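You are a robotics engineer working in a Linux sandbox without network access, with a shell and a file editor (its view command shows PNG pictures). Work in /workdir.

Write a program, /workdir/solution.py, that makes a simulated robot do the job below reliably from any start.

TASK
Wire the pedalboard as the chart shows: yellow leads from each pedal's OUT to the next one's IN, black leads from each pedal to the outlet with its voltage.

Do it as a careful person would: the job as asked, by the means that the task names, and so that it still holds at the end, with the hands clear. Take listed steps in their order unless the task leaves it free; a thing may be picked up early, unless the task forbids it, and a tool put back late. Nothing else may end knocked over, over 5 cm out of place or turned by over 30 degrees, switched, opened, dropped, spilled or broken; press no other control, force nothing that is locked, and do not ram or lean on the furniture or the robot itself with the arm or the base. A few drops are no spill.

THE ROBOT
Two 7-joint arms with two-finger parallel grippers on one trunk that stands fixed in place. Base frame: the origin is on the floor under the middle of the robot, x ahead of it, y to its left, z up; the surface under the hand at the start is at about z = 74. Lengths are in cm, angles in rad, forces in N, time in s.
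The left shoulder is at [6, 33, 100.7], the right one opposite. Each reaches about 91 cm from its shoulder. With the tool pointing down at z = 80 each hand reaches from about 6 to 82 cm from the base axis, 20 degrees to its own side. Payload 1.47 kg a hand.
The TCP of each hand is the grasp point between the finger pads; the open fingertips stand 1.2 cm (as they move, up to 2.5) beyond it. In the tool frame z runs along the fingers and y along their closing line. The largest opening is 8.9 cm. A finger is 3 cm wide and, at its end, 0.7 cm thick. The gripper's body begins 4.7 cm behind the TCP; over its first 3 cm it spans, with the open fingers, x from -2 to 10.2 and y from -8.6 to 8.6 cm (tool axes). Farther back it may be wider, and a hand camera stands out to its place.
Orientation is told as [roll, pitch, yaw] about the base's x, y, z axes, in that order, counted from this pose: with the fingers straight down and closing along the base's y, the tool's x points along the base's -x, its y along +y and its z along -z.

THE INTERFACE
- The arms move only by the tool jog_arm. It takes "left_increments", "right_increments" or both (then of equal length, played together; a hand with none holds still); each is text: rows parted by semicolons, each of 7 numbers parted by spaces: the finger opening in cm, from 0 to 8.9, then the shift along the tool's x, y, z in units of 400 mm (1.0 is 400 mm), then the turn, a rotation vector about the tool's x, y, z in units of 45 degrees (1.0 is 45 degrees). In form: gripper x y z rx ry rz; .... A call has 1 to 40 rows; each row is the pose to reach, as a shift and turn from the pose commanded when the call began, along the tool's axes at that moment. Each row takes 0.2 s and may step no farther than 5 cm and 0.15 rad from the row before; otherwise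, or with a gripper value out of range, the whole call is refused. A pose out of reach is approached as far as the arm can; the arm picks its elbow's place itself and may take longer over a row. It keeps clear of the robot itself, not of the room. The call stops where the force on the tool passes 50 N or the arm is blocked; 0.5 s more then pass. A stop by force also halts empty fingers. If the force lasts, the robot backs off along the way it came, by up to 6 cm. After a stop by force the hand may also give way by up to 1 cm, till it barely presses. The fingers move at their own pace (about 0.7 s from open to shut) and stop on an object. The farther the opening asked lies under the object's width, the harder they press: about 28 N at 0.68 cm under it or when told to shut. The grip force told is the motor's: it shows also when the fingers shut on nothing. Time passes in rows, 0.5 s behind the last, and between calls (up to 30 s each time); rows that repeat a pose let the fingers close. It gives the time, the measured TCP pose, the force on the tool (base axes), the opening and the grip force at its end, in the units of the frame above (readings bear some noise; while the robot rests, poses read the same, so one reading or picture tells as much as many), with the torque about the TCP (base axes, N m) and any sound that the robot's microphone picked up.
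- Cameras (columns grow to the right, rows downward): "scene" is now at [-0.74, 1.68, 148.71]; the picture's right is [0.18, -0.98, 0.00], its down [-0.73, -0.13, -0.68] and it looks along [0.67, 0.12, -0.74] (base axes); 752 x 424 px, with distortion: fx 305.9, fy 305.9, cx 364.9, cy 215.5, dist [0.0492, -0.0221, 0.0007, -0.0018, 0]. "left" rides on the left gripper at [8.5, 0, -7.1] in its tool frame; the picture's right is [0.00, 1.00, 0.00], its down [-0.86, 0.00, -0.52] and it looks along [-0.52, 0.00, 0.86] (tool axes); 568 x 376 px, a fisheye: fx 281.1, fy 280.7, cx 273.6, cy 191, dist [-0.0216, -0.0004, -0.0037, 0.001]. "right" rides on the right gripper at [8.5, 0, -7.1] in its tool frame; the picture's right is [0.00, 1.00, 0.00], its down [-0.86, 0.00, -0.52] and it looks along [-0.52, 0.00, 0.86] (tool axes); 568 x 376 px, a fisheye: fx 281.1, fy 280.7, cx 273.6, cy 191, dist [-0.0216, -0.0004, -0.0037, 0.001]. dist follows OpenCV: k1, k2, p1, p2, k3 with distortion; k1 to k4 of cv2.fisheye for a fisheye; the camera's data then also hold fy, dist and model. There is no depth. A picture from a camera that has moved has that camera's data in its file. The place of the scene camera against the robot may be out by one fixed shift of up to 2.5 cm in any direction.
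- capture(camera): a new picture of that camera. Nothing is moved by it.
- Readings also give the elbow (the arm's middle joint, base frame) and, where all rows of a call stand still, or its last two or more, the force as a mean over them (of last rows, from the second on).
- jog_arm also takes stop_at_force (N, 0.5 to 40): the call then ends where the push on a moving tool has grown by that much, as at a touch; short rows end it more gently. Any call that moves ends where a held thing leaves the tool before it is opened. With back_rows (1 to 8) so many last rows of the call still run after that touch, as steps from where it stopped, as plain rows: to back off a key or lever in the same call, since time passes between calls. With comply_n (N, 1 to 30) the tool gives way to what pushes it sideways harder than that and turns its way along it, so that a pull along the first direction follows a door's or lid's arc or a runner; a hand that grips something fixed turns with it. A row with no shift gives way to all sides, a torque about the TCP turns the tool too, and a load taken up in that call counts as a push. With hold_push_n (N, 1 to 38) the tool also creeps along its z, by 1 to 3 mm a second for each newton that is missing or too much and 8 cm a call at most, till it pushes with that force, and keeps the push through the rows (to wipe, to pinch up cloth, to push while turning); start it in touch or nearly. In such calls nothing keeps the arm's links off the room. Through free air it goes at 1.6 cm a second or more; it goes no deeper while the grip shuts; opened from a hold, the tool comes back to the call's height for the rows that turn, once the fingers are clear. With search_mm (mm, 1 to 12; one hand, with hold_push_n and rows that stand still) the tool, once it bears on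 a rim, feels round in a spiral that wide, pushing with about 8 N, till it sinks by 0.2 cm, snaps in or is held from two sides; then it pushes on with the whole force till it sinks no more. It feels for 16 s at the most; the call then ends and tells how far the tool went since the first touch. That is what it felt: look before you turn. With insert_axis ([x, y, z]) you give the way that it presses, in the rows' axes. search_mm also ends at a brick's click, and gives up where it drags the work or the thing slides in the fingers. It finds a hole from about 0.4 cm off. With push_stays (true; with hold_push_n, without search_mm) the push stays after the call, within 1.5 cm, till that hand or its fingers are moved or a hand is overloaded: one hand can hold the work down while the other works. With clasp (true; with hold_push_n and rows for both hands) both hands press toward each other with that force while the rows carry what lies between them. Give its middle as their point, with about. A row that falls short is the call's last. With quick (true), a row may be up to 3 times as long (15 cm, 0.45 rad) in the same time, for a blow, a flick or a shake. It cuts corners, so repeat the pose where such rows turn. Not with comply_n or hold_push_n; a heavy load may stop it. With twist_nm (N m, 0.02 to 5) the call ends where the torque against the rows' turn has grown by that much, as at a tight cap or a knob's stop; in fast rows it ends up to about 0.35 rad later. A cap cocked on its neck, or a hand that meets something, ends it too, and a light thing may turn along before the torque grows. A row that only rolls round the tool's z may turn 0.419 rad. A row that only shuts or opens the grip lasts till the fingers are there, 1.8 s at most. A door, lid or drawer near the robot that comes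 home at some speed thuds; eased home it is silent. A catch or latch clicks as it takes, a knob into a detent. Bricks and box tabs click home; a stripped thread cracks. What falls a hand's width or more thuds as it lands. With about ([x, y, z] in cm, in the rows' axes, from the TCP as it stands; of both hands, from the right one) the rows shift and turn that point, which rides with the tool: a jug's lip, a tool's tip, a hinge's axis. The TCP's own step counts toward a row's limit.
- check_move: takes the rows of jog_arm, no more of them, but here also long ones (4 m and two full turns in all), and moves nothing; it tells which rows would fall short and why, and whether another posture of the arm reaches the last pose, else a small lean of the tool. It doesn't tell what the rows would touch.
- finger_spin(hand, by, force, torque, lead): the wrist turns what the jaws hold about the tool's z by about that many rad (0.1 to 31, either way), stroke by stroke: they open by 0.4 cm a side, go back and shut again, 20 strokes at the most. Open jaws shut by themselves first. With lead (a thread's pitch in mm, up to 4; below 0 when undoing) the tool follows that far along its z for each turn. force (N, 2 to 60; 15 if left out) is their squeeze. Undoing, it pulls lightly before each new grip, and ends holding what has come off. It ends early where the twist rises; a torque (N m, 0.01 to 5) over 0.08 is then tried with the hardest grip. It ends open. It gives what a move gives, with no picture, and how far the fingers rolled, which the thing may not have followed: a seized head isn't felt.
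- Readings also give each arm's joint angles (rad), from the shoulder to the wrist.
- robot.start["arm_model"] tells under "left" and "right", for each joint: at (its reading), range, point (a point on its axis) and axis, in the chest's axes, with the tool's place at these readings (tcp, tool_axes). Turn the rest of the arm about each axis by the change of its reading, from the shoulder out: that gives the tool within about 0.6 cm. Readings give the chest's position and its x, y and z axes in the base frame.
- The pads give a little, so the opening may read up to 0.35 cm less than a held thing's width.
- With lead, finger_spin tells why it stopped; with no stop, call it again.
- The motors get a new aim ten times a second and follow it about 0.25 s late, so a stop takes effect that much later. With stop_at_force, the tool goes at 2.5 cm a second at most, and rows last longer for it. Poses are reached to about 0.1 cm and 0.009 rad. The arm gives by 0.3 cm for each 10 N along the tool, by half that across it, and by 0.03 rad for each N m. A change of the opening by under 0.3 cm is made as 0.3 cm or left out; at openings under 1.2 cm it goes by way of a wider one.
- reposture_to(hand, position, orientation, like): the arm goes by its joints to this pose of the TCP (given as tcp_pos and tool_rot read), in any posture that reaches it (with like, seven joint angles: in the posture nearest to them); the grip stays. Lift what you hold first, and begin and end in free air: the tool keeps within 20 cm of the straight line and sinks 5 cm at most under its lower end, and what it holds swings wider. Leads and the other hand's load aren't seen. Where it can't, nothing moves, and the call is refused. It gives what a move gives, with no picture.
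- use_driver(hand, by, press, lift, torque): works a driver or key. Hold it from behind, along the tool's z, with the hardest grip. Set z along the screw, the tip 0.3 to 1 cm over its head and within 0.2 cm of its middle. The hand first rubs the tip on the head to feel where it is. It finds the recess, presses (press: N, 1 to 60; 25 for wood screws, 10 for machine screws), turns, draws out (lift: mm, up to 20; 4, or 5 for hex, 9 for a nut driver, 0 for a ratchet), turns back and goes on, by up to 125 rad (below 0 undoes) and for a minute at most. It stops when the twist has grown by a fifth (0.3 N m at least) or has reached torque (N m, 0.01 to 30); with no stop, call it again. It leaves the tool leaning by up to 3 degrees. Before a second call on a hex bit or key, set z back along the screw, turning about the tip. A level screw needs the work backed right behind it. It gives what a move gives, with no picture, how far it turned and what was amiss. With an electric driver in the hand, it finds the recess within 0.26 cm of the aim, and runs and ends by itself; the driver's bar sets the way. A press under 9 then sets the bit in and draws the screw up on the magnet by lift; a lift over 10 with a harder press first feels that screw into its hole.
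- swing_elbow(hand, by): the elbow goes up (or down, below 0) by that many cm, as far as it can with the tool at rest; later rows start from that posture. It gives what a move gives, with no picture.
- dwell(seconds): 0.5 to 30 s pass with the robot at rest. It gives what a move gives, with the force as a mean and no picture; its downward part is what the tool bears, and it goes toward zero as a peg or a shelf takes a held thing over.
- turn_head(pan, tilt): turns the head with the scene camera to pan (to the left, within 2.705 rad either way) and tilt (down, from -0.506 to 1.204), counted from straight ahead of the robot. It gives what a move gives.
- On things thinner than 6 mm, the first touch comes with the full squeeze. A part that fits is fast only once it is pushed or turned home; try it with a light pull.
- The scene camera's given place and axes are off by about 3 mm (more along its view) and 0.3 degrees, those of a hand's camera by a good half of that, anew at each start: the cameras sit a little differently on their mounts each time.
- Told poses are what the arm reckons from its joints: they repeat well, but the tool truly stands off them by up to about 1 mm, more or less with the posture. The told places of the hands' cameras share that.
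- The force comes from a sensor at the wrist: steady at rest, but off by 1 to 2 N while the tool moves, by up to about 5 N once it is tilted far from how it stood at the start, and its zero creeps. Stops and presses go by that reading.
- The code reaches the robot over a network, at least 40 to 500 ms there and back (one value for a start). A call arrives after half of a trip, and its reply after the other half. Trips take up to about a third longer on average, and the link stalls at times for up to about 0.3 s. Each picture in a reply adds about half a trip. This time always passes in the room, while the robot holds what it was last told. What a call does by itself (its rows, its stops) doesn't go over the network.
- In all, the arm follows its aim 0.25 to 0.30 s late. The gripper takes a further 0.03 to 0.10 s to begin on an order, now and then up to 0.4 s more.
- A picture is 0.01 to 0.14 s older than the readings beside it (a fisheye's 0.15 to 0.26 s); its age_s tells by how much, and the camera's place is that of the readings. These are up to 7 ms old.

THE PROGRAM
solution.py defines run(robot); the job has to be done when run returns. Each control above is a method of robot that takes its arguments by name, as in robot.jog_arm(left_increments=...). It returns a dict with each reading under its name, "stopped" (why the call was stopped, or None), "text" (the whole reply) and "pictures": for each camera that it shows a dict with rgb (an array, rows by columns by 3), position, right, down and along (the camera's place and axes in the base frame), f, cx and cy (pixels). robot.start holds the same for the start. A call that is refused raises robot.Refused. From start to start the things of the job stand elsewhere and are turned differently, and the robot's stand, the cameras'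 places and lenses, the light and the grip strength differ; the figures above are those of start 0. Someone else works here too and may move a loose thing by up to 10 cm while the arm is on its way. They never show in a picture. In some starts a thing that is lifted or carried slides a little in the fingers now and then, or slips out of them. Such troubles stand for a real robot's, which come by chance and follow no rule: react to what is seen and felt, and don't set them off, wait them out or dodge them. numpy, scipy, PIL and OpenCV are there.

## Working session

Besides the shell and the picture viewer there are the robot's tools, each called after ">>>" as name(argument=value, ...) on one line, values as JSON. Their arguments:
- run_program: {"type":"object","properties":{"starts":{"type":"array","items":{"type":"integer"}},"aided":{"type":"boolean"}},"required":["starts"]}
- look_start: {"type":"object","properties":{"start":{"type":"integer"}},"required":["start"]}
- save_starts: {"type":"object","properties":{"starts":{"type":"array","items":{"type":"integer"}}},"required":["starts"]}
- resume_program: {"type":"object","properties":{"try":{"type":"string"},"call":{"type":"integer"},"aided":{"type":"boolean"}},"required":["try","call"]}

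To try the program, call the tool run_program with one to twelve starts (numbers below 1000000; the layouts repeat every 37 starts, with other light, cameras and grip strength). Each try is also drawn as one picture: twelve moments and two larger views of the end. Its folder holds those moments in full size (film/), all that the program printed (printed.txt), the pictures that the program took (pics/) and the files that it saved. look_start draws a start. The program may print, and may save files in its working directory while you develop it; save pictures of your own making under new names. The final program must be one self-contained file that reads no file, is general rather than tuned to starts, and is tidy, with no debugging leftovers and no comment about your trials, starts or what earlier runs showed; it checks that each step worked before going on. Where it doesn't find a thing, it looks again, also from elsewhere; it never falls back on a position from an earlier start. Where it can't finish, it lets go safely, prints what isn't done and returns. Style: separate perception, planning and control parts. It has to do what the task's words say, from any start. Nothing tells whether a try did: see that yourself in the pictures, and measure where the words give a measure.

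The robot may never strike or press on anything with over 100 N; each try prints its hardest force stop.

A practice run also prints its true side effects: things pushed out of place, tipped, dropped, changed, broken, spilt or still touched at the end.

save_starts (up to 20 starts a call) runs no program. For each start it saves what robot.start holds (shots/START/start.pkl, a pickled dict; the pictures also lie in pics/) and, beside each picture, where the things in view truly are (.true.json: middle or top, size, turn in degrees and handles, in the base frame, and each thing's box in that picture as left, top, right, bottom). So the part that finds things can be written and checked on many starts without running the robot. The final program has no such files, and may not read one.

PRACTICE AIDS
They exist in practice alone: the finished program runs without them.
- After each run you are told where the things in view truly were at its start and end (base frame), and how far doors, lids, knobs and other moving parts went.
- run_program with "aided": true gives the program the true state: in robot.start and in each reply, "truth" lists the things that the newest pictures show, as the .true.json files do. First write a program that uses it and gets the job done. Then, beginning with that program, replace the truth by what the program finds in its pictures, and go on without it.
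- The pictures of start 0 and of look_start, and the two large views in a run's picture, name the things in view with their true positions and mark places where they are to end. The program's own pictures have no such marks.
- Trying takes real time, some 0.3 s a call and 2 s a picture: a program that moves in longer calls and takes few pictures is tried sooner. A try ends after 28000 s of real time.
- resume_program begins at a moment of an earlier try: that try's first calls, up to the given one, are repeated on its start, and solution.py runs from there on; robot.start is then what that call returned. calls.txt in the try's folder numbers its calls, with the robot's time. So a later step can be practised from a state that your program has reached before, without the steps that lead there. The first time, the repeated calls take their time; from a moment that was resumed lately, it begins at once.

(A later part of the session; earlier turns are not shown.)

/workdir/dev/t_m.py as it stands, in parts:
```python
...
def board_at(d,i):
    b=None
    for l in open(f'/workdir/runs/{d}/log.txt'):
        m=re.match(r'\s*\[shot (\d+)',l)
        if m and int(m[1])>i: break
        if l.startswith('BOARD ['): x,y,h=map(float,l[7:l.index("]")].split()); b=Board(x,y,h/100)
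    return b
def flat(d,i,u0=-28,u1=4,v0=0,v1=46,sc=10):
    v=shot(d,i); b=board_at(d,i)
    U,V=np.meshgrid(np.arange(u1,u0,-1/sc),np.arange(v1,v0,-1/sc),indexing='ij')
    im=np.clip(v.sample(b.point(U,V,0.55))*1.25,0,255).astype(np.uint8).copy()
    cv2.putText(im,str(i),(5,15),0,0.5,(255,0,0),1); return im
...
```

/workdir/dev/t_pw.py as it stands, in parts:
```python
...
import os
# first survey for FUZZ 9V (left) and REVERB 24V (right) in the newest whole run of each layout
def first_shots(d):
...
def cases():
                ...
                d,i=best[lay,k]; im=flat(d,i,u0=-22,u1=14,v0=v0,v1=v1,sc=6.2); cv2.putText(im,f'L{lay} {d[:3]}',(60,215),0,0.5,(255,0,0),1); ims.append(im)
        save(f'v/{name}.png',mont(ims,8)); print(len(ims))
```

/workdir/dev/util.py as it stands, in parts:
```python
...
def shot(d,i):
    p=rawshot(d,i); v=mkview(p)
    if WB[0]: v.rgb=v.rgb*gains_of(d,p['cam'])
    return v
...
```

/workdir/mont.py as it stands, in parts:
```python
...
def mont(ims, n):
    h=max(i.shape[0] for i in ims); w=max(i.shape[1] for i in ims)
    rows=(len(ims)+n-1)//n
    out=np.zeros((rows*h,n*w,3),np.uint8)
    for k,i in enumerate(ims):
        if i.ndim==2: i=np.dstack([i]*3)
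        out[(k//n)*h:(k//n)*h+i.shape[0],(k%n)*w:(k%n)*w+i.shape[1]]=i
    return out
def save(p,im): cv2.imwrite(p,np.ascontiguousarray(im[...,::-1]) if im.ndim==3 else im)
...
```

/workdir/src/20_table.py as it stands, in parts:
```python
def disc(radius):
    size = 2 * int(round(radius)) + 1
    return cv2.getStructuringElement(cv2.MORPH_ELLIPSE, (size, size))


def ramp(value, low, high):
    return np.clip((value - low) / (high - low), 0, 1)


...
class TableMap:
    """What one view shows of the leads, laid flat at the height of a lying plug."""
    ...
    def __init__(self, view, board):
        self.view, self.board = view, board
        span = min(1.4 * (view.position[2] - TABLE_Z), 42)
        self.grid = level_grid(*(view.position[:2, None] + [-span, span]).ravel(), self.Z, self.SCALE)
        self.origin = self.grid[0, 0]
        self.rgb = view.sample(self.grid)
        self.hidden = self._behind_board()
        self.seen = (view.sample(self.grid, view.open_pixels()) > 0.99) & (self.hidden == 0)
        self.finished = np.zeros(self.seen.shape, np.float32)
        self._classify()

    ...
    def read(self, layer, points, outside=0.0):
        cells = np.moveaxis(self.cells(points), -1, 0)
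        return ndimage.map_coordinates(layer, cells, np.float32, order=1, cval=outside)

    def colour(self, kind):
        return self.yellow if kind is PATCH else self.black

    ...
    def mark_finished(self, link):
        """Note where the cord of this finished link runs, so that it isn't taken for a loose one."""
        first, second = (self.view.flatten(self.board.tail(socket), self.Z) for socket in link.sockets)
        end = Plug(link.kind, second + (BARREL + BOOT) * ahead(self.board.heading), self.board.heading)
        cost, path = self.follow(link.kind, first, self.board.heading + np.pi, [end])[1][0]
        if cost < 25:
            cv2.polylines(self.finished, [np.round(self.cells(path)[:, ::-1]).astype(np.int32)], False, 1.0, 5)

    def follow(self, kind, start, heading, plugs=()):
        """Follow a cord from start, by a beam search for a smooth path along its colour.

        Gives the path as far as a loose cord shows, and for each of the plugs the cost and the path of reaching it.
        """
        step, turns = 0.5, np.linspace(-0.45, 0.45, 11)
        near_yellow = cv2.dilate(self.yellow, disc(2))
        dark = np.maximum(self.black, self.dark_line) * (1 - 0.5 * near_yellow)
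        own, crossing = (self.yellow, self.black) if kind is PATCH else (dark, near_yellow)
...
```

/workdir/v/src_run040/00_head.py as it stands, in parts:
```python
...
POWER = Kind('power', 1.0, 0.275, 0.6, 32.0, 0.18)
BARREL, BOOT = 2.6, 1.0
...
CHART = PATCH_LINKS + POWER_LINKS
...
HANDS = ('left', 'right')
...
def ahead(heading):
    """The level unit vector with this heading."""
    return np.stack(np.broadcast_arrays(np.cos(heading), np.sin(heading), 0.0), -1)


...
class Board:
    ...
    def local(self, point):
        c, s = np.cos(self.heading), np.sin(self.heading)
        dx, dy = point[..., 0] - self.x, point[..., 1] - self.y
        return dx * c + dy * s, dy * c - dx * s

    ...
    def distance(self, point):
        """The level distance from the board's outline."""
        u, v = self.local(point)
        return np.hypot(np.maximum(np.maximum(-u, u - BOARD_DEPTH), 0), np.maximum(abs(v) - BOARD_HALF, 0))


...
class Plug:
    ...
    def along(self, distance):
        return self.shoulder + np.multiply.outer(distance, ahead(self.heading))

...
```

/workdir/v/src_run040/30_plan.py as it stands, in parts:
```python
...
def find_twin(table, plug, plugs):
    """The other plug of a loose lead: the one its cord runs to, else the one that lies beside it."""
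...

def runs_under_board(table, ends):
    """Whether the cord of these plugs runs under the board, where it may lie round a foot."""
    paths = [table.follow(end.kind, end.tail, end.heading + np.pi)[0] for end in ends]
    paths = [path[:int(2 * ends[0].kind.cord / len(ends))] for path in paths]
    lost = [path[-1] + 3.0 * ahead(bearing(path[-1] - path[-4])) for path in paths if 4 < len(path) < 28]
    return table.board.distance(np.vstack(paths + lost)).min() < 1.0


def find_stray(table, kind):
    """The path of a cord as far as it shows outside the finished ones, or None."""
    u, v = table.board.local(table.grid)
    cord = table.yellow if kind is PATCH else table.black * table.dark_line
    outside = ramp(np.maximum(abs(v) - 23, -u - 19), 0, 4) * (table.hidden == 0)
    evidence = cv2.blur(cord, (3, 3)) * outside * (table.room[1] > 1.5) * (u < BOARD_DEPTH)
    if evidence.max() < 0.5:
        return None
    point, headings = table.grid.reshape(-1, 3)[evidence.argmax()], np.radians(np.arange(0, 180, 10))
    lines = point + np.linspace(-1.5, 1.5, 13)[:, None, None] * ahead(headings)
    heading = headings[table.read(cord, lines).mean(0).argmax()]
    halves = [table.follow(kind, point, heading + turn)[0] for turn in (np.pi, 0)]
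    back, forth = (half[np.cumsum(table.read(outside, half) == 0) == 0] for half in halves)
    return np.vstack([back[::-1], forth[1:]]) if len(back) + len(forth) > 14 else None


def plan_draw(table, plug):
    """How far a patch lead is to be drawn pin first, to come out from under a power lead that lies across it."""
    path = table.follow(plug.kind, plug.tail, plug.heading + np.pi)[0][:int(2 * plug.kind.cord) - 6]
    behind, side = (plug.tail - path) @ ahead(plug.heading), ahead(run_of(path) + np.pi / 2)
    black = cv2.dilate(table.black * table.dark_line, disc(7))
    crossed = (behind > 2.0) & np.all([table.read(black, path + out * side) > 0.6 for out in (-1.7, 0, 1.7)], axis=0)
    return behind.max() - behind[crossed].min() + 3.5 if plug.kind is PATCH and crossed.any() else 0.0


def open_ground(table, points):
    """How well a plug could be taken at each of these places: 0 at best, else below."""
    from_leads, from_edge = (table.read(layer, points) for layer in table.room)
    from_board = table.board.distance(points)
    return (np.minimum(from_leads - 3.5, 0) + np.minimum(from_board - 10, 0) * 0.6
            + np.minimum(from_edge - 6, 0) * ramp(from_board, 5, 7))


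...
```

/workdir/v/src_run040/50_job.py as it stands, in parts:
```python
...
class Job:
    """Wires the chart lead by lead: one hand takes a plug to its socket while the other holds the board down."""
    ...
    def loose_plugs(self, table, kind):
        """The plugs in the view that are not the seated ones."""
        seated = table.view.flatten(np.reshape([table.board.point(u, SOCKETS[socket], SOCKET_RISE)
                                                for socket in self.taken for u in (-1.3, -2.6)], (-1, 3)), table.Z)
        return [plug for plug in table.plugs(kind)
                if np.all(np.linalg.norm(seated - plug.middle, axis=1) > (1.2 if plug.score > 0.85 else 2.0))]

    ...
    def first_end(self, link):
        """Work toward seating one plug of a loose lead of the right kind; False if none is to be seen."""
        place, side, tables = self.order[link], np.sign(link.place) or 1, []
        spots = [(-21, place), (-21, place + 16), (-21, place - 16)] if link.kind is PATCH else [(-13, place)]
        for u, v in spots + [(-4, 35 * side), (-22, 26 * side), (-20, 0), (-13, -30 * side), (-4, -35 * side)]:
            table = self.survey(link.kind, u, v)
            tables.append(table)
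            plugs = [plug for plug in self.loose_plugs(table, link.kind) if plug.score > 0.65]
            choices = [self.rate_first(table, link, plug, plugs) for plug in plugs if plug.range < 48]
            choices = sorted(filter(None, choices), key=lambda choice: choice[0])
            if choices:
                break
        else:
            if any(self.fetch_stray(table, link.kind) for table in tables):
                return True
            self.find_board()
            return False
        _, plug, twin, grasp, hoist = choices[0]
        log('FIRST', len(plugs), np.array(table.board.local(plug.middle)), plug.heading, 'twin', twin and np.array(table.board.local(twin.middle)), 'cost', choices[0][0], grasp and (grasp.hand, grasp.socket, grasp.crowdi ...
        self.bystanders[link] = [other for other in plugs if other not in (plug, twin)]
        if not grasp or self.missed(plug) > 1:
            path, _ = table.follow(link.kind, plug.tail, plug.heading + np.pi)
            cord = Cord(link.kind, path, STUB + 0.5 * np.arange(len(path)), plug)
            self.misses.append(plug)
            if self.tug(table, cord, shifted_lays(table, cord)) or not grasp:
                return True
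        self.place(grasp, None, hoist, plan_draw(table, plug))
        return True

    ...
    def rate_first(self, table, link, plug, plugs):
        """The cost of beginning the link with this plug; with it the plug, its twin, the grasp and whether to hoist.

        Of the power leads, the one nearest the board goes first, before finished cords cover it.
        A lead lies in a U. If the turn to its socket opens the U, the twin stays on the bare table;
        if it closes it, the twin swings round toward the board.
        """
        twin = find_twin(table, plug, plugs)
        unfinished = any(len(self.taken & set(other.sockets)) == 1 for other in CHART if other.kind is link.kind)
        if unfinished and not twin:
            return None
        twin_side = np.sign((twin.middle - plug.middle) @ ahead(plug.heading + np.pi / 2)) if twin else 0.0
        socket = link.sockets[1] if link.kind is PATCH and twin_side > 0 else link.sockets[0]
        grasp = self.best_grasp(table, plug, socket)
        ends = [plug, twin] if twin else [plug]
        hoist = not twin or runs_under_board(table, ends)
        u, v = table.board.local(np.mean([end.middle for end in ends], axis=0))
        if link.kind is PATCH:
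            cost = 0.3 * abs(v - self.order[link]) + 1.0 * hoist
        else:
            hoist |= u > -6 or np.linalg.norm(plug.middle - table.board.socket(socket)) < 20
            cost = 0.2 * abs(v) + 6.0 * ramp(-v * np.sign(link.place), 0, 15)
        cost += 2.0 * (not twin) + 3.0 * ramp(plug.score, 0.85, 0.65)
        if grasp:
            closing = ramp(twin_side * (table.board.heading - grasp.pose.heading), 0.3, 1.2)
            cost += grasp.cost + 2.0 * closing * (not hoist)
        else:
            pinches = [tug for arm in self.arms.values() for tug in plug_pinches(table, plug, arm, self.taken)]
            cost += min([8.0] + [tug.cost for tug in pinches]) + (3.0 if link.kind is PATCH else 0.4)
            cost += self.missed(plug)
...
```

View /workdir/v/a.png

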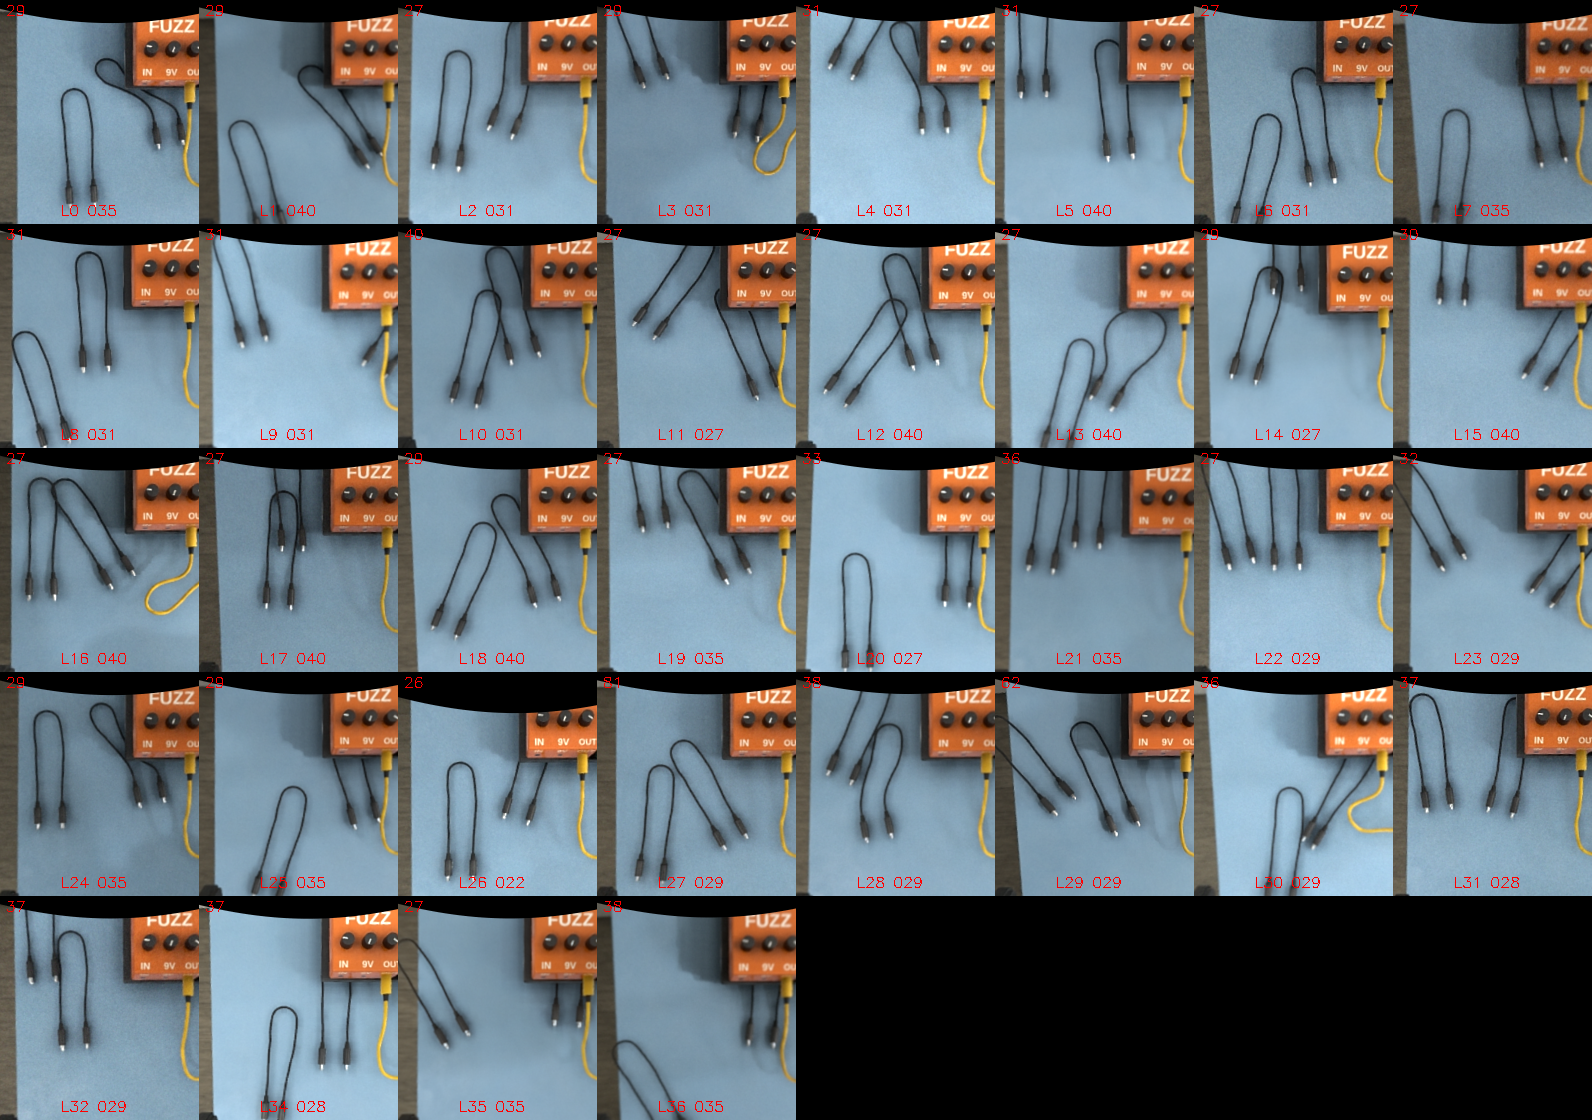

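View /workdir/v/b.png

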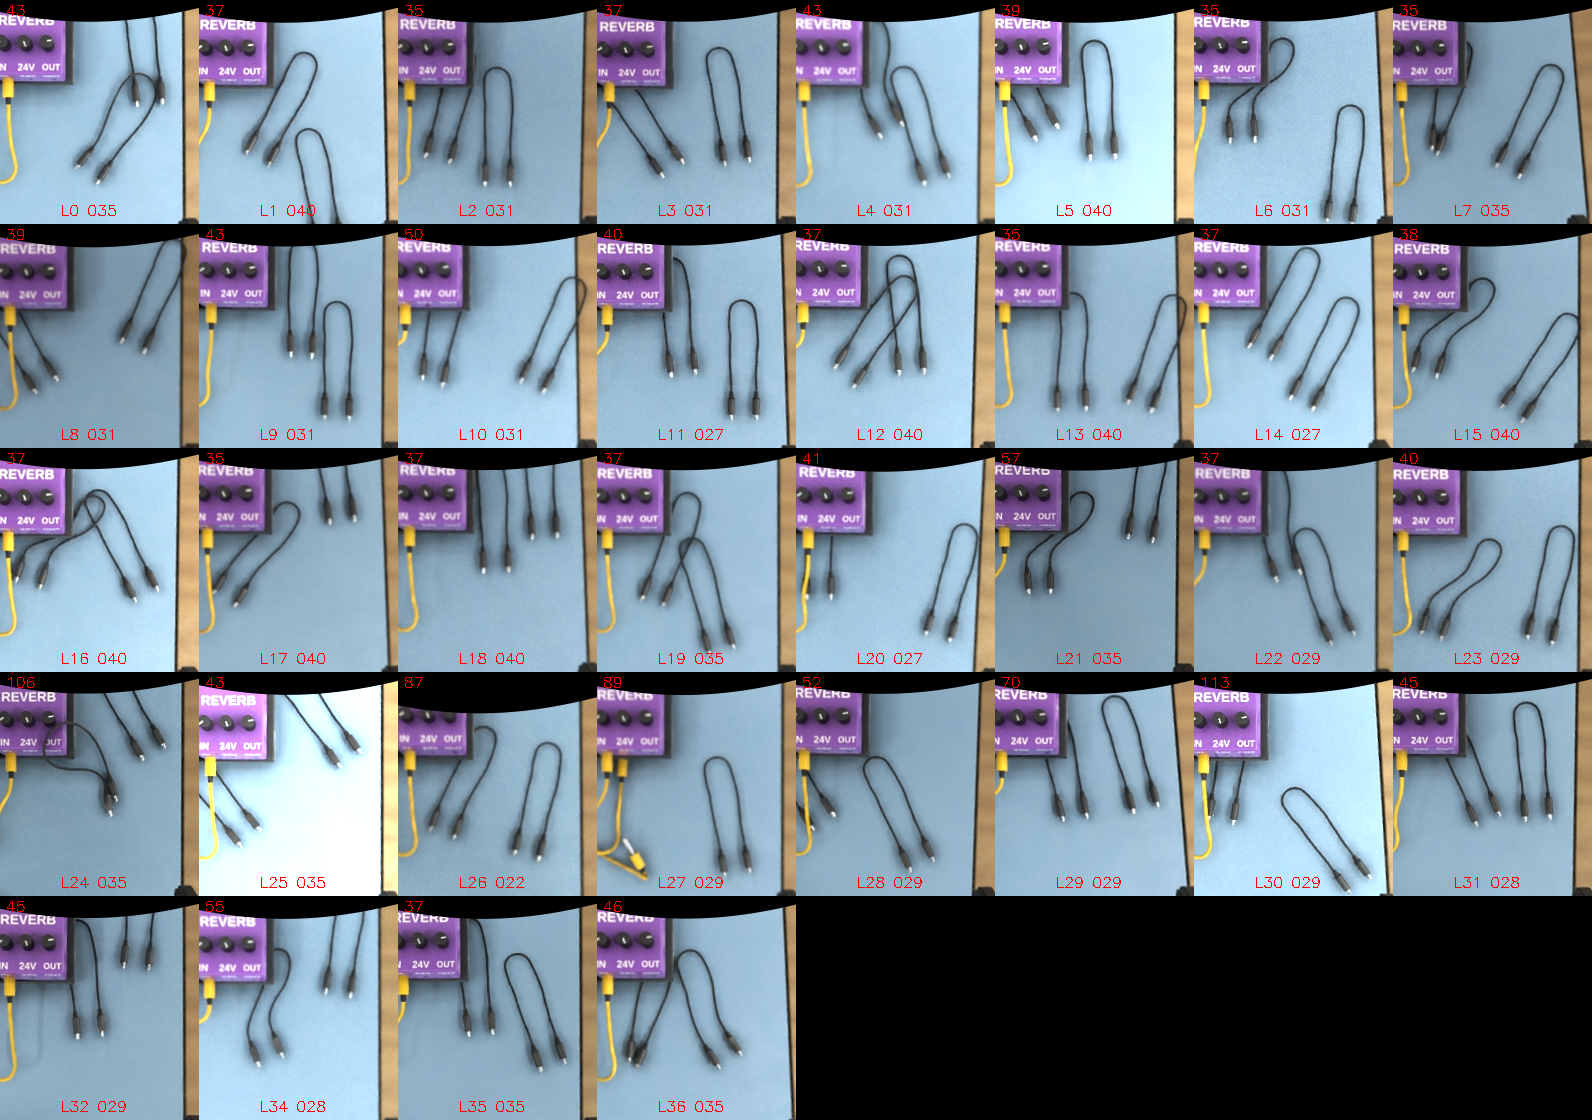

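```bash
cd /workdir; python - <<'E'
def sub(f,a,b):
    s=open(f).read(); assert s.count(a)==1,(f,a,s.count(a)); open(f,'w').write(s.replace(a,b))
f='src/20_table.py'
sub(f,"""    def colour(self, kind):
""","""    def band(self, path, width):
        \"\"\"A layer that is 1 along this path.\"\"\"
        cells = np.round(self.cells(path)[:, ::-1]).astype(np.int32)
        return cv2.polylines(np.zeros(self.seen.shape, np.float32), [cells], False, 1.0, round(width * self.SCALE))

    def colour(self, kind):
""")
sub(f,"""            cv2.polylines(self.finished, [np.round(self.cells(path)[:, ::-1]).astype(np.int32)], False, 1.0, 5)
""","""            self.finished = np.maximum(self.finished, self.band(path, 0.6))
""")
f='src/30_plan.py'
sub(f,'''def runs_under_board(table, ends):
    """Whether the cord of these plugs runs under the board, where it may lie round a foot."""
    paths = [table.follow(end.kind, end.tail, end.heading + np.pi)[0] for end in ends]
    paths = [path[:int(2 * ends[0].kind.cord / len(ends))] for path in paths]
    lost''','''def trace_lead(table, ends):
    """The paths of a loose lead's cord from each of its known plugs, till they meet."""
    steps = int(2 * ends[0].kind.cord / len(ends)) + 2
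    return [table.follow(end.kind, end.tail, end.heading + np.pi)[0][:steps] for end in ends]


def runs_under_board(table, paths):
    """Whether the cord with these paths runs under the board, where it may lie round a foot."""
    lost''')
sub(f,'''def open_ground(''','''def overlap_of(table, plug, paths):
    """How far before its bend another loose power lead first crosses the one of this plug; None if none does."""
    path, others = np.vstack(paths), table.black * table.dark_line * (table.finished == 0)
    for own in paths:
        others = others * (1 - table.band(own, 1.0))
    behind = (plug.tail - path) @ ahead(plug.heading)
    others = cv2.morphologyEx((others > 0.5).astype(np.uint8), cv2.MORPH_OPEN, np.ones((2, 2)))
    touched = table.read(cv2.dilate(others, disc(6)).astype(np.float32), path) > 0.5
    touched &= (table.board.distance(path) > 2.0) & np.all([np.linalg.norm(path - own[0], axis=1) > 1.6 for own in paths], 0)
    return behind.max() - behind[touched].min() if touched.any() else None


def open_ground(''')
E
cat > dev/t_pw2.py <<'E'
from dev.t_pw import *
import dev.util as U
U.log=lambda *a: None
best=cases()
k,name,(v0,v1)={'l':('FUZZ 9V','a',(16,48)),'r':('REVERB 24V','b',(-48,-16))}[sys.argv[1]]
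ims=[]
for lay in range(37):
    if (lay,k) not in best: continue
    d,i=best[lay,k]; b=board_at(d,i); m=TableMap(shot(d,i),b); sc=6.2
    im=flat(d,i,u0=-22,u1=14,v0=v0,v1=v1,sc=sc); cv2.putText(im,f'L{lay}',(60,215),0,0.5,(255,0,0),1)
    P=lambda q:(int((v1-b.local(q)[1])*sc),int((14-b.local(q)[0])*sc))
    plugs=[p for p in m.plugs(POWER) if p.score>0.65 and p.range<48 and abs(b.local(p.middle)[1])>16]
    for p in plugs:
        t=find_twin(m,p,plugs); paths=trace_lead(m,[p,t] if t else [p]); o=overlap_of(m,p,paths)
        cv2.putText(im,'-' if o is None else f'{o:.0f}',(P(p.along(2.5))[0]-6,P(p.along(2.5))[1]+5),0,0.45,(255,255,0) if o is None else (255,0,0),1+(o is not None))
    ims.append(im)
save(f'v/{name}.png',mont(ims,8))
E
python -m dev.t_pw2 l & python -m dev.t_pw2 r; wait
```

```text
(no output)
```

View /workdir/v/a.png

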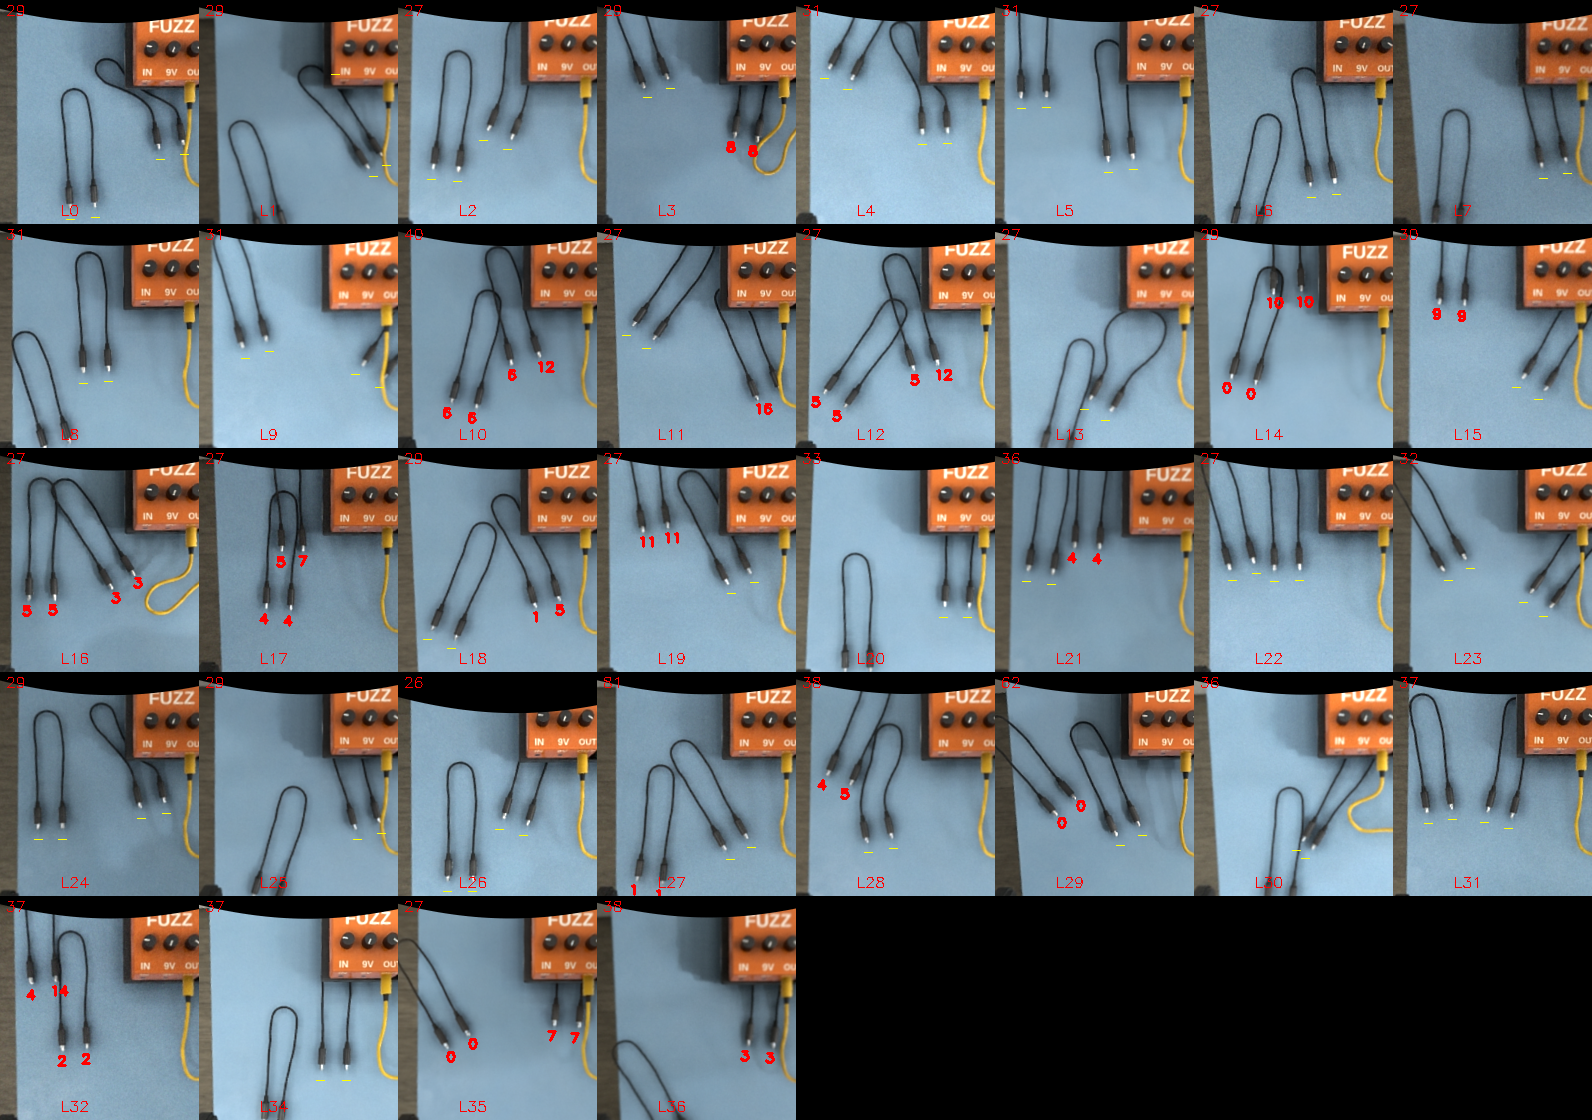

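View /workdir/v/b.png

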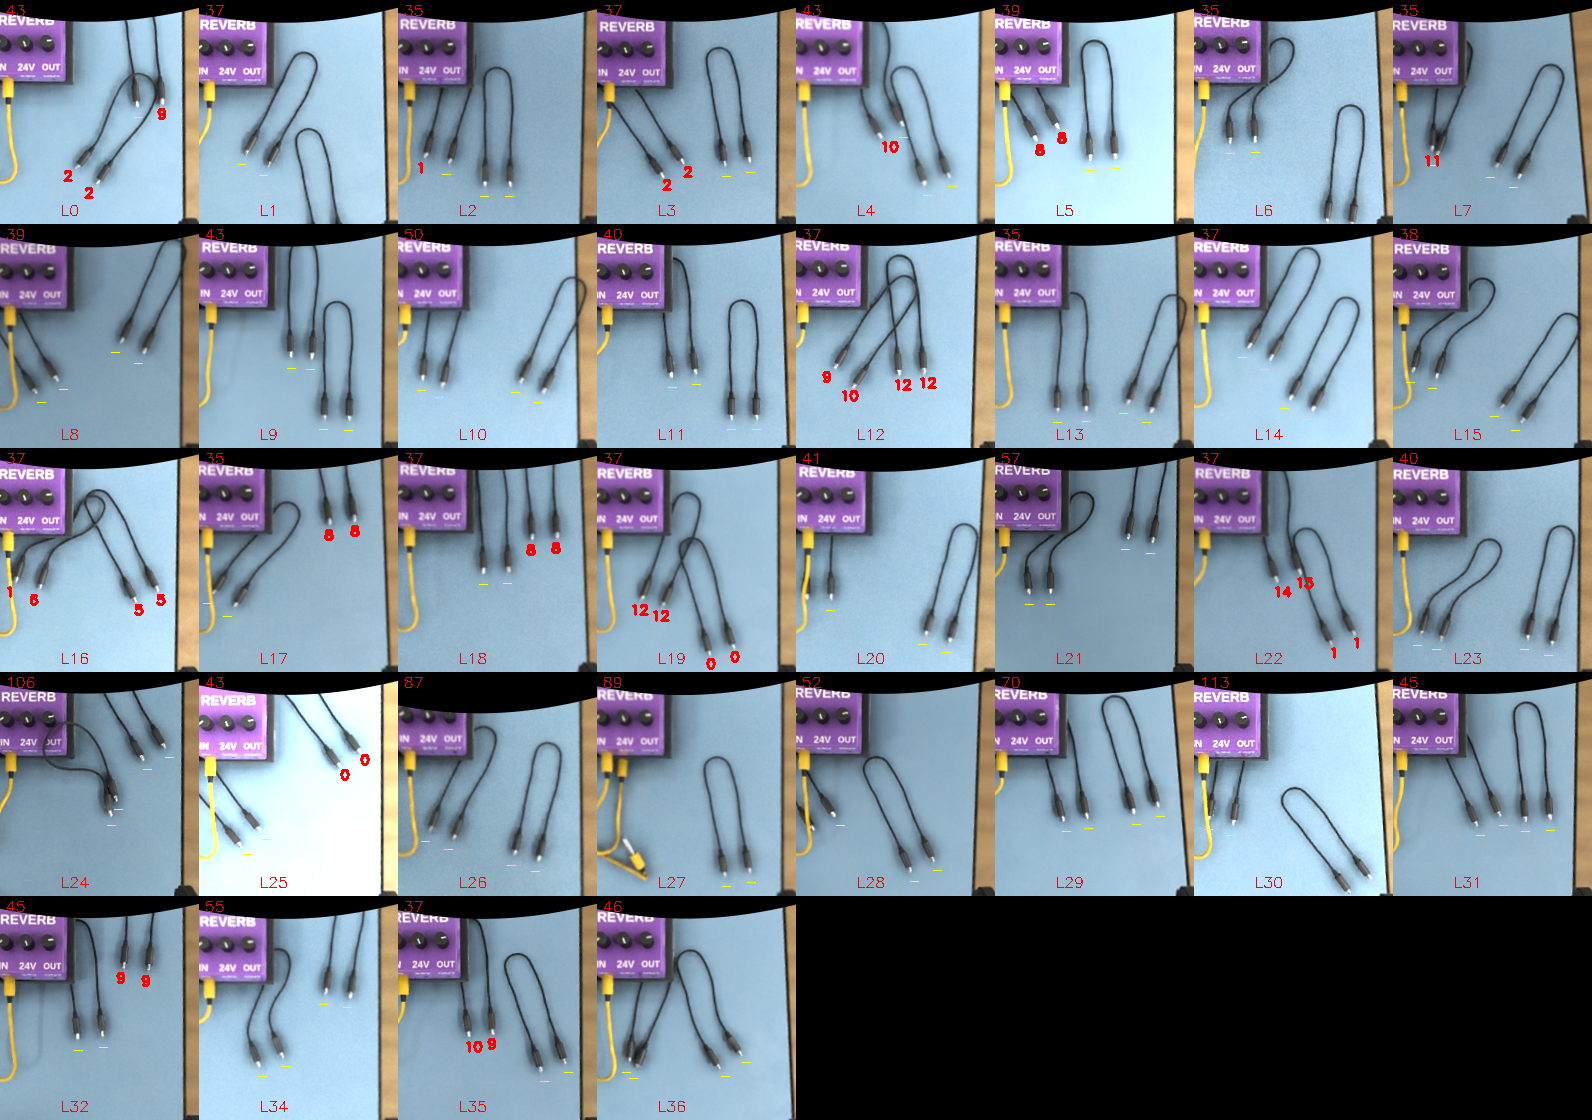

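```bash
cd /workdir; cp v/src_run040/20_table.py v/src_run040/30_plan.py src/; python - <<'E'
def sub(f,a,b):
    s=open(f).read(); assert s.count(a)==1,(f,a,s.count(a)); open(f,'w').write(s.replace(a,b))
f='src/20_table.py'
sub(f,"self.finished = np.zeros(self.seen.shape, np.float32)","self.finished, self.traces = np.zeros(self.seen.shape, np.float32), {}")
sub(f,"""    def follow(self, kind, start""",'''    def trace(self, plug):
        """The path of this loose plug's cord, as far as it shows."""
        if plug not in self.traces:
            self.traces[plug] = self.follow(plug.kind, plug.tail, plug.heading + np.pi)[0]
        return self.traces[plug]

    def follow(self, kind, start''')
f='src/30_plan.py'
sub(f,'''    paths = [table.follow(end.kind, end.tail, end.heading + np.pi)[0] for end in ends]
    paths = [path[:int(2 * ends[0].kind.cord / len(ends))] for path in paths]
''','''    paths = [table.trace(end)[:int(2 * end.kind.cord / len(ends))] for end in ends]
''')
sub(f,"path = table.follow(plug.kind, plug.tail, plug.heading + np.pi)[0][:int(2 * plug.kind.cord) - 6]","path = table.trace(plug)[:int(2 * plug.kind.cord) - 6]")
sub(f,'''def find_stray(''','''def overlap_of(table, ends, plugs):
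    """How far before its middle the cord of these plugs first touches that of another one.

    A cord that is crossed near its middle slides clear as it is taken up; one that is crossed near a plug
    would lift the other lead with it.
    """
    halves = {plug: table.trace(plug)[:int(plug.kind.cord)] for plug in plugs}
    halves = {plug: half[np.cumsum(table.read(table.seen, half) < 0.5) == 0] for plug, half in halves.items()}
    others = np.vstack([np.zeros((0, 3))] + [halves[plug] for plug in plugs if plug not in ends])
    touches = [np.linalg.norm(halves[end][:, None] - others, axis=2).min(1, initial=np.inf) < 0.6 for end in ends]
    return max([0.0] + [0.5 * (ends[0].kind.cord - touch.argmax()) for touch in touches if touch.any()])


def find_stray(''')
f='src/50_job.py'
sub(f,"""            path, _ = table.follow(link.kind, plug.tail, plug.heading + np.pi)
            cord =""","""            path = table.trace(plug)
            cord =""")
sub(f,"cost = 0.2 * abs(v) + 6.0 * ramp(-v * np.sign(link.place), 0, 15)","cost = 0.2 * abs(v) + 6.0 * ramp(-v * np.sign(link.place), 0, 15) + 0.5 * overlap_of(table, ends, plugs)")
E
cat > dev/t_pw2.py <<'E'
from dev.t_pw import *
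import dev.util as U
U.log=lambda *a: None
class A:
    def __init__(s,hand): s.hand=hand; s.shoulder=np.array([6,33 if hand=='left' else -33,100.7]); s.camera_bias=0
J=Job.__new__(Job); J.arms={h:A(h) for h in HANDS}; J.misses=[]; J.order={}
best=cases()
k,name,(v0,v1),link={'l':('FUZZ 9V','a',(16,48),CHART[3]),'r':('REVERB 24V','b',(-48,-16),CHART[4])}[sys.argv[1]]
J.taken={s for l in CHART[:CHART.index(link)] for s in l.sockets}
ims=[]
for lay in range(37):
    if (lay,k) not in best: continue
    d,i=best[lay,k]; b=board_at(d,i); m=TableMap(shot(d,i),b); sc=6.2
    im=flat(d,i,u0=-22,u1=14,v0=v0,v1=v1,sc=sc); cv2.putText(im,f'L{lay}',(60,215),0,0.5,(255,0,0),1)
    P=lambda q:(int((v1-b.local(q)[1])*sc),int((14-b.local(q)[0])*sc))
    plugs=[p for p in J.loose_plugs(m,POWER) if p.score>0.65]
    ch=[J.rate_first(m,link,p,plugs) for p in plugs if p.range<48]
    if not ch: continue
    os_=[overlap_of(m,[c[1],c[2]] if c[2] else [c[1]],plugs) for c in ch]
    if not any(os_): continue
    for c,o in zip(ch,os_):
        p=c[1]; cv2.putText(im,'-' if not o else f'{o:.0f}',(P(p.along(2.5))[0]-6,P(p.along(2.5))[1]+5),0,0.45,(255,255,0) if not o else (255,0,0),1+bool(o))
    new=min(ch,key=lambda c:c[0]); old=ch[np.argmin([c[0]-0.5*o for c,o in zip(ch,os_)])]
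    cv2.circle(im,P(old[1].middle),12,(255,255,255),1); cv2.circle(im,P(new[1].middle),9,(0,255,0),2)
    print(k,lay,[round(float(c[0]),1) for c in ch],'hoist',new[4])
    ims.append(im)
save(f'v/{name}.png',mont(ims,8))
E
python -m dev.t_pw2 l > /tmp/l & python -m dev.t_pw2 r; wait; cat /tmp/l; python -c "
from PIL import Image
a,b=Image.open('v/a.png'),Image.open('v/b.png'); c=Image.new('RGB',(max(a.width,b.width),a.height+b.height)); c.paste(a,(0,0)); c.paste(b,(0,a.height)); c.save('v/c.png')"
```

```text
REVERB 24V 0 [8.0, 16.7, 7.9, 9.9] hoist True
REVERB 24V 2 [6.4, 4.8, 6.6, 6.6] hoist True
REVERB 24V 4 [14.4, 12.8, 12.8, 17.1] hoist True
REVERB 24V 12 [11.3, 6.1, 13.8, 13.8] hoist True
REVERB 24V 16 [7.9, 7.9, 13.6, 18.2] hoist True
REVERB 24V 19 [11.8, 11.8, 11.5, 13.5] hoist False
REVERB 24V 22 [14.4, 15.5, 16.5, 14.5] hoist True
REVERB 24V 35 [10.3, 13.0, 10.3, 11.0] hoist True
FUZZ 9V 1 [7.5, 9.5, 12.5, 12.8, 25.3] hoist False
FUZZ 9V 4 [13.0, 12.6, 12.7, 13.0] hoist True
FUZZ 9V 10 [14.2, 15.3, 11.6, 11.6] hoist True
FUZZ 9V 12 [14.8, 14.4, 12.8, 14.0] hoist False
FUZZ 9V 14 [8.4, 23.0, 8.4, 23.2] hoist True
FUZZ 9V 16 [11.2, 11.2, 9.7, 9.8] hoist True
FUZZ 9V 17 [12.0, 12.0, 17.0, 21.2] hoist True
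FUZZ 9V 18 [7.9, 10.2, 9.8, 12.2] hoist True
FUZZ 9V 28 [10.2, 11.7, 15.1, 11.7] hoist True
FUZZ 9V 32 [13.2, 13.2, 10.9, 16.5] hoist True
```

View /workdir/v/c.png

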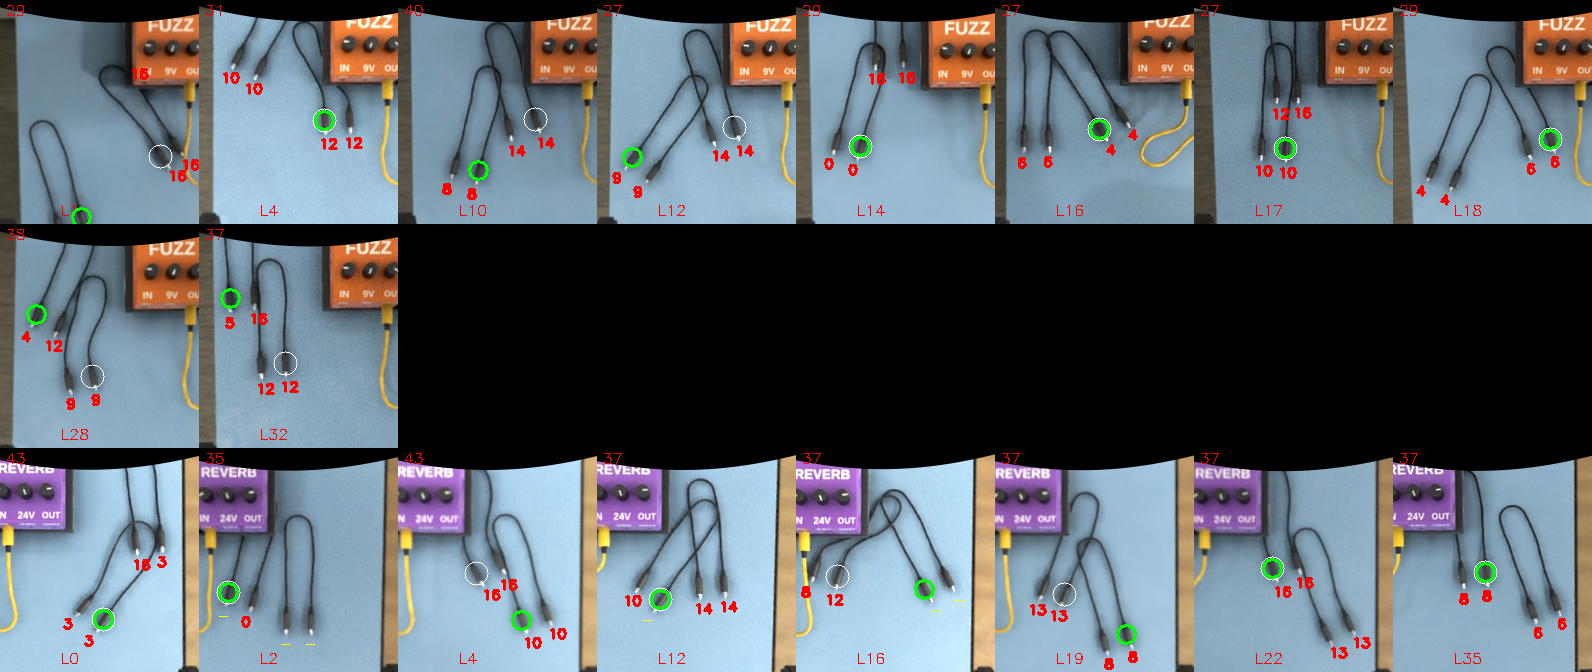

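```bash
cd /workdir; cp v/src_run040/*.py src/; python - <<'E'
def sub(f,a,b):
    s=open(f).read(); assert s.count(a)==1,(f,a,s.count(a)); open(f,'w').write(s.replace(a,b))
sub('src/30_plan.py','''def find_stray(''','''def is_overlaid(ends, plugs):
    """Whether another lead's bend lies across a leg of the lead with these plugs, and would be lifted with it."""
    backs = np.arange(0, 0.42 * ends[0].kind.cord, 0.5)
    legs = {plug: plug.along(-BARREL - BOOT - backs) for plug in plugs}
    return any(np.any(np.linalg.norm(legs[end][:, None] - legs[other], axis=2)[backs[:, None] + 3 < backs] < 0.7)
               for end in ends for other in plugs if other not in ends)


def find_stray(''')
sub('src/50_job.py',"cost = 0.2 * abs(v) + 6.0 * ramp(-v * np.sign(link.place), 0, 15)","cost = 0.2 * abs(v) + 6.0 * ramp(-v * np.sign(link.place), 0, 15) + 5.0 * is_overlaid(ends, plugs)")
sub('dev/t_pw2.py',"overlap_of(m,[c[1],c[2]] if c[2] else [c[1]],plugs)","10*is_overlaid([c[1],c[2]] if c[2] else [c[1]],plugs)")
E
python -m dev.t_pw2 l > /tmp/l & python -m dev.t_pw2 r; wait; cat /tmp/l; python -c "
from PIL import Image
a,b=Image.open('v/a.png'),Image.open('v/b.png'); c=Image.new('RGB',(max(a.width,b.width),a.height+b.height)); c.paste(a,(0,0)); c.paste(b,(0,a.height)); c.save('v/c.png')"
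```

```text
REVERB 24V 4 [11.4, 7.8, 7.8, 14.1] hoist True
REVERB 24V 12 [6.5, 6.1, 12.1, 12.1] hoist True
REVERB 24V 19 [10.3, 10.3, 7.3, 9.3] hoist False
FUZZ 9V 1 [7.5, 9.5, 9.5, 9.8, 22.3] hoist False
FUZZ 9V 10 [12.2, 13.3, 7.6, 7.6] hoist True
FUZZ 9V 12 [10.3, 12.4, 8.3, 12.0] hoist False
FUZZ 9V 17 [7.2, 7.3, 11.0, 18.2] hoist True
FUZZ 9V 32 [7.4, 7.4, 8.4, 13.5] hoist True
```

View /workdir/v/c.png

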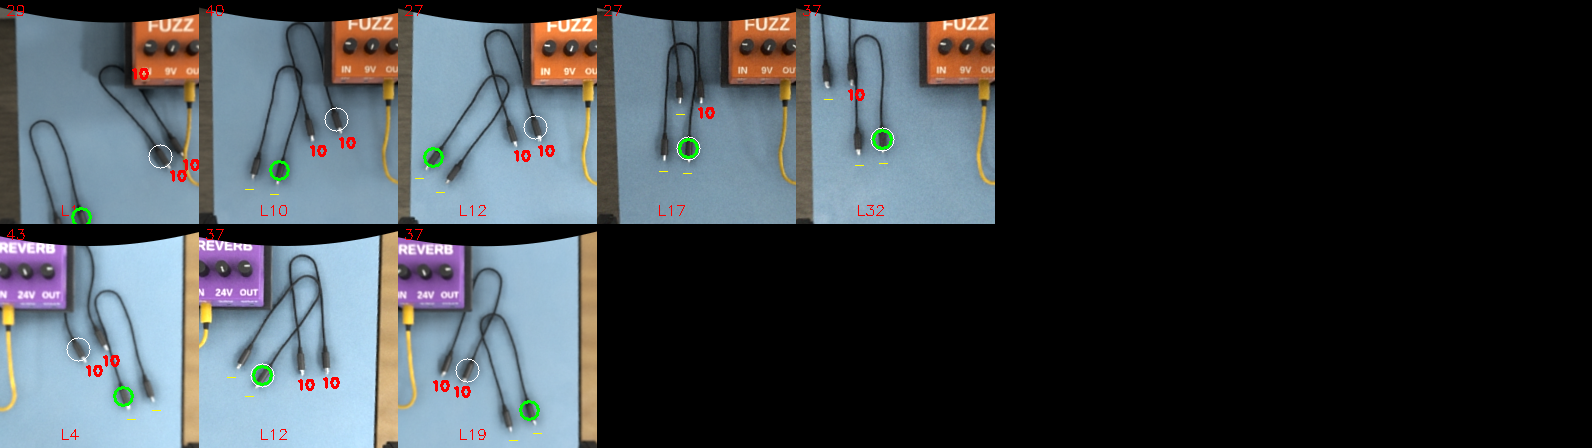

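```bash
cd /workdir; python - <<'E'
def sub(f,a,b):
    s=open(f).read(); assert s.count(a)==1,(f,a,s.count(a)); open(f,'w').write(s.replace(a,b))
sub('src/30_plan.py',"for end in ends for other in plugs if other not in ends)","for end in ends for other in plugs if other not in ends and other.score > 0.75)")
sub('src/50_job.py',"5.0 * is_overlaid","6.0 * is_overlaid")
sub('src/50_job.py',"""        Of the power leads, the one nearest the board goes first, before finished cords cover it.
""","""        Of the power leads, the one nearest the board goes first, before finished cords cover it, unless overlaid.
""")
E
python -m dev.t_pw2 l > /tmp/l & python -m dev.t_pw2 r; wait; cat /tmp/l; python build.py final; python dev/lint.py; awk 'length>120' solution.py; python build.py; cp -r src v/src_run041
```

```text
REVERB 24V 4 [12.4, 7.8, 7.8, 15.1] hoist True
REVERB 24V 12 [6.5, 6.1, 13.1, 13.1] hoist True
REVERB 24V 19 [11.3, 11.3, 7.3, 9.3] hoist False
FUZZ 9V 1 [7.5, 9.5, 4.5, 4.8, 23.3] hoist True
FUZZ 9V 10 [13.2, 14.3, 7.6, 7.6] hoist True
FUZZ 9V 12 [10.3, 13.4, 8.3, 13.0] hoist False
FUZZ 9V 17 [7.2, 7.3, 11.0, 19.2] hoist True
FUZZ 9V 32 [7.4, 7.4, 8.4, 14.5] hoist True
start  1514 start = arm.pose.moved(0.3 * UP)
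start  1525 board, start = self.board, arm.pose
```

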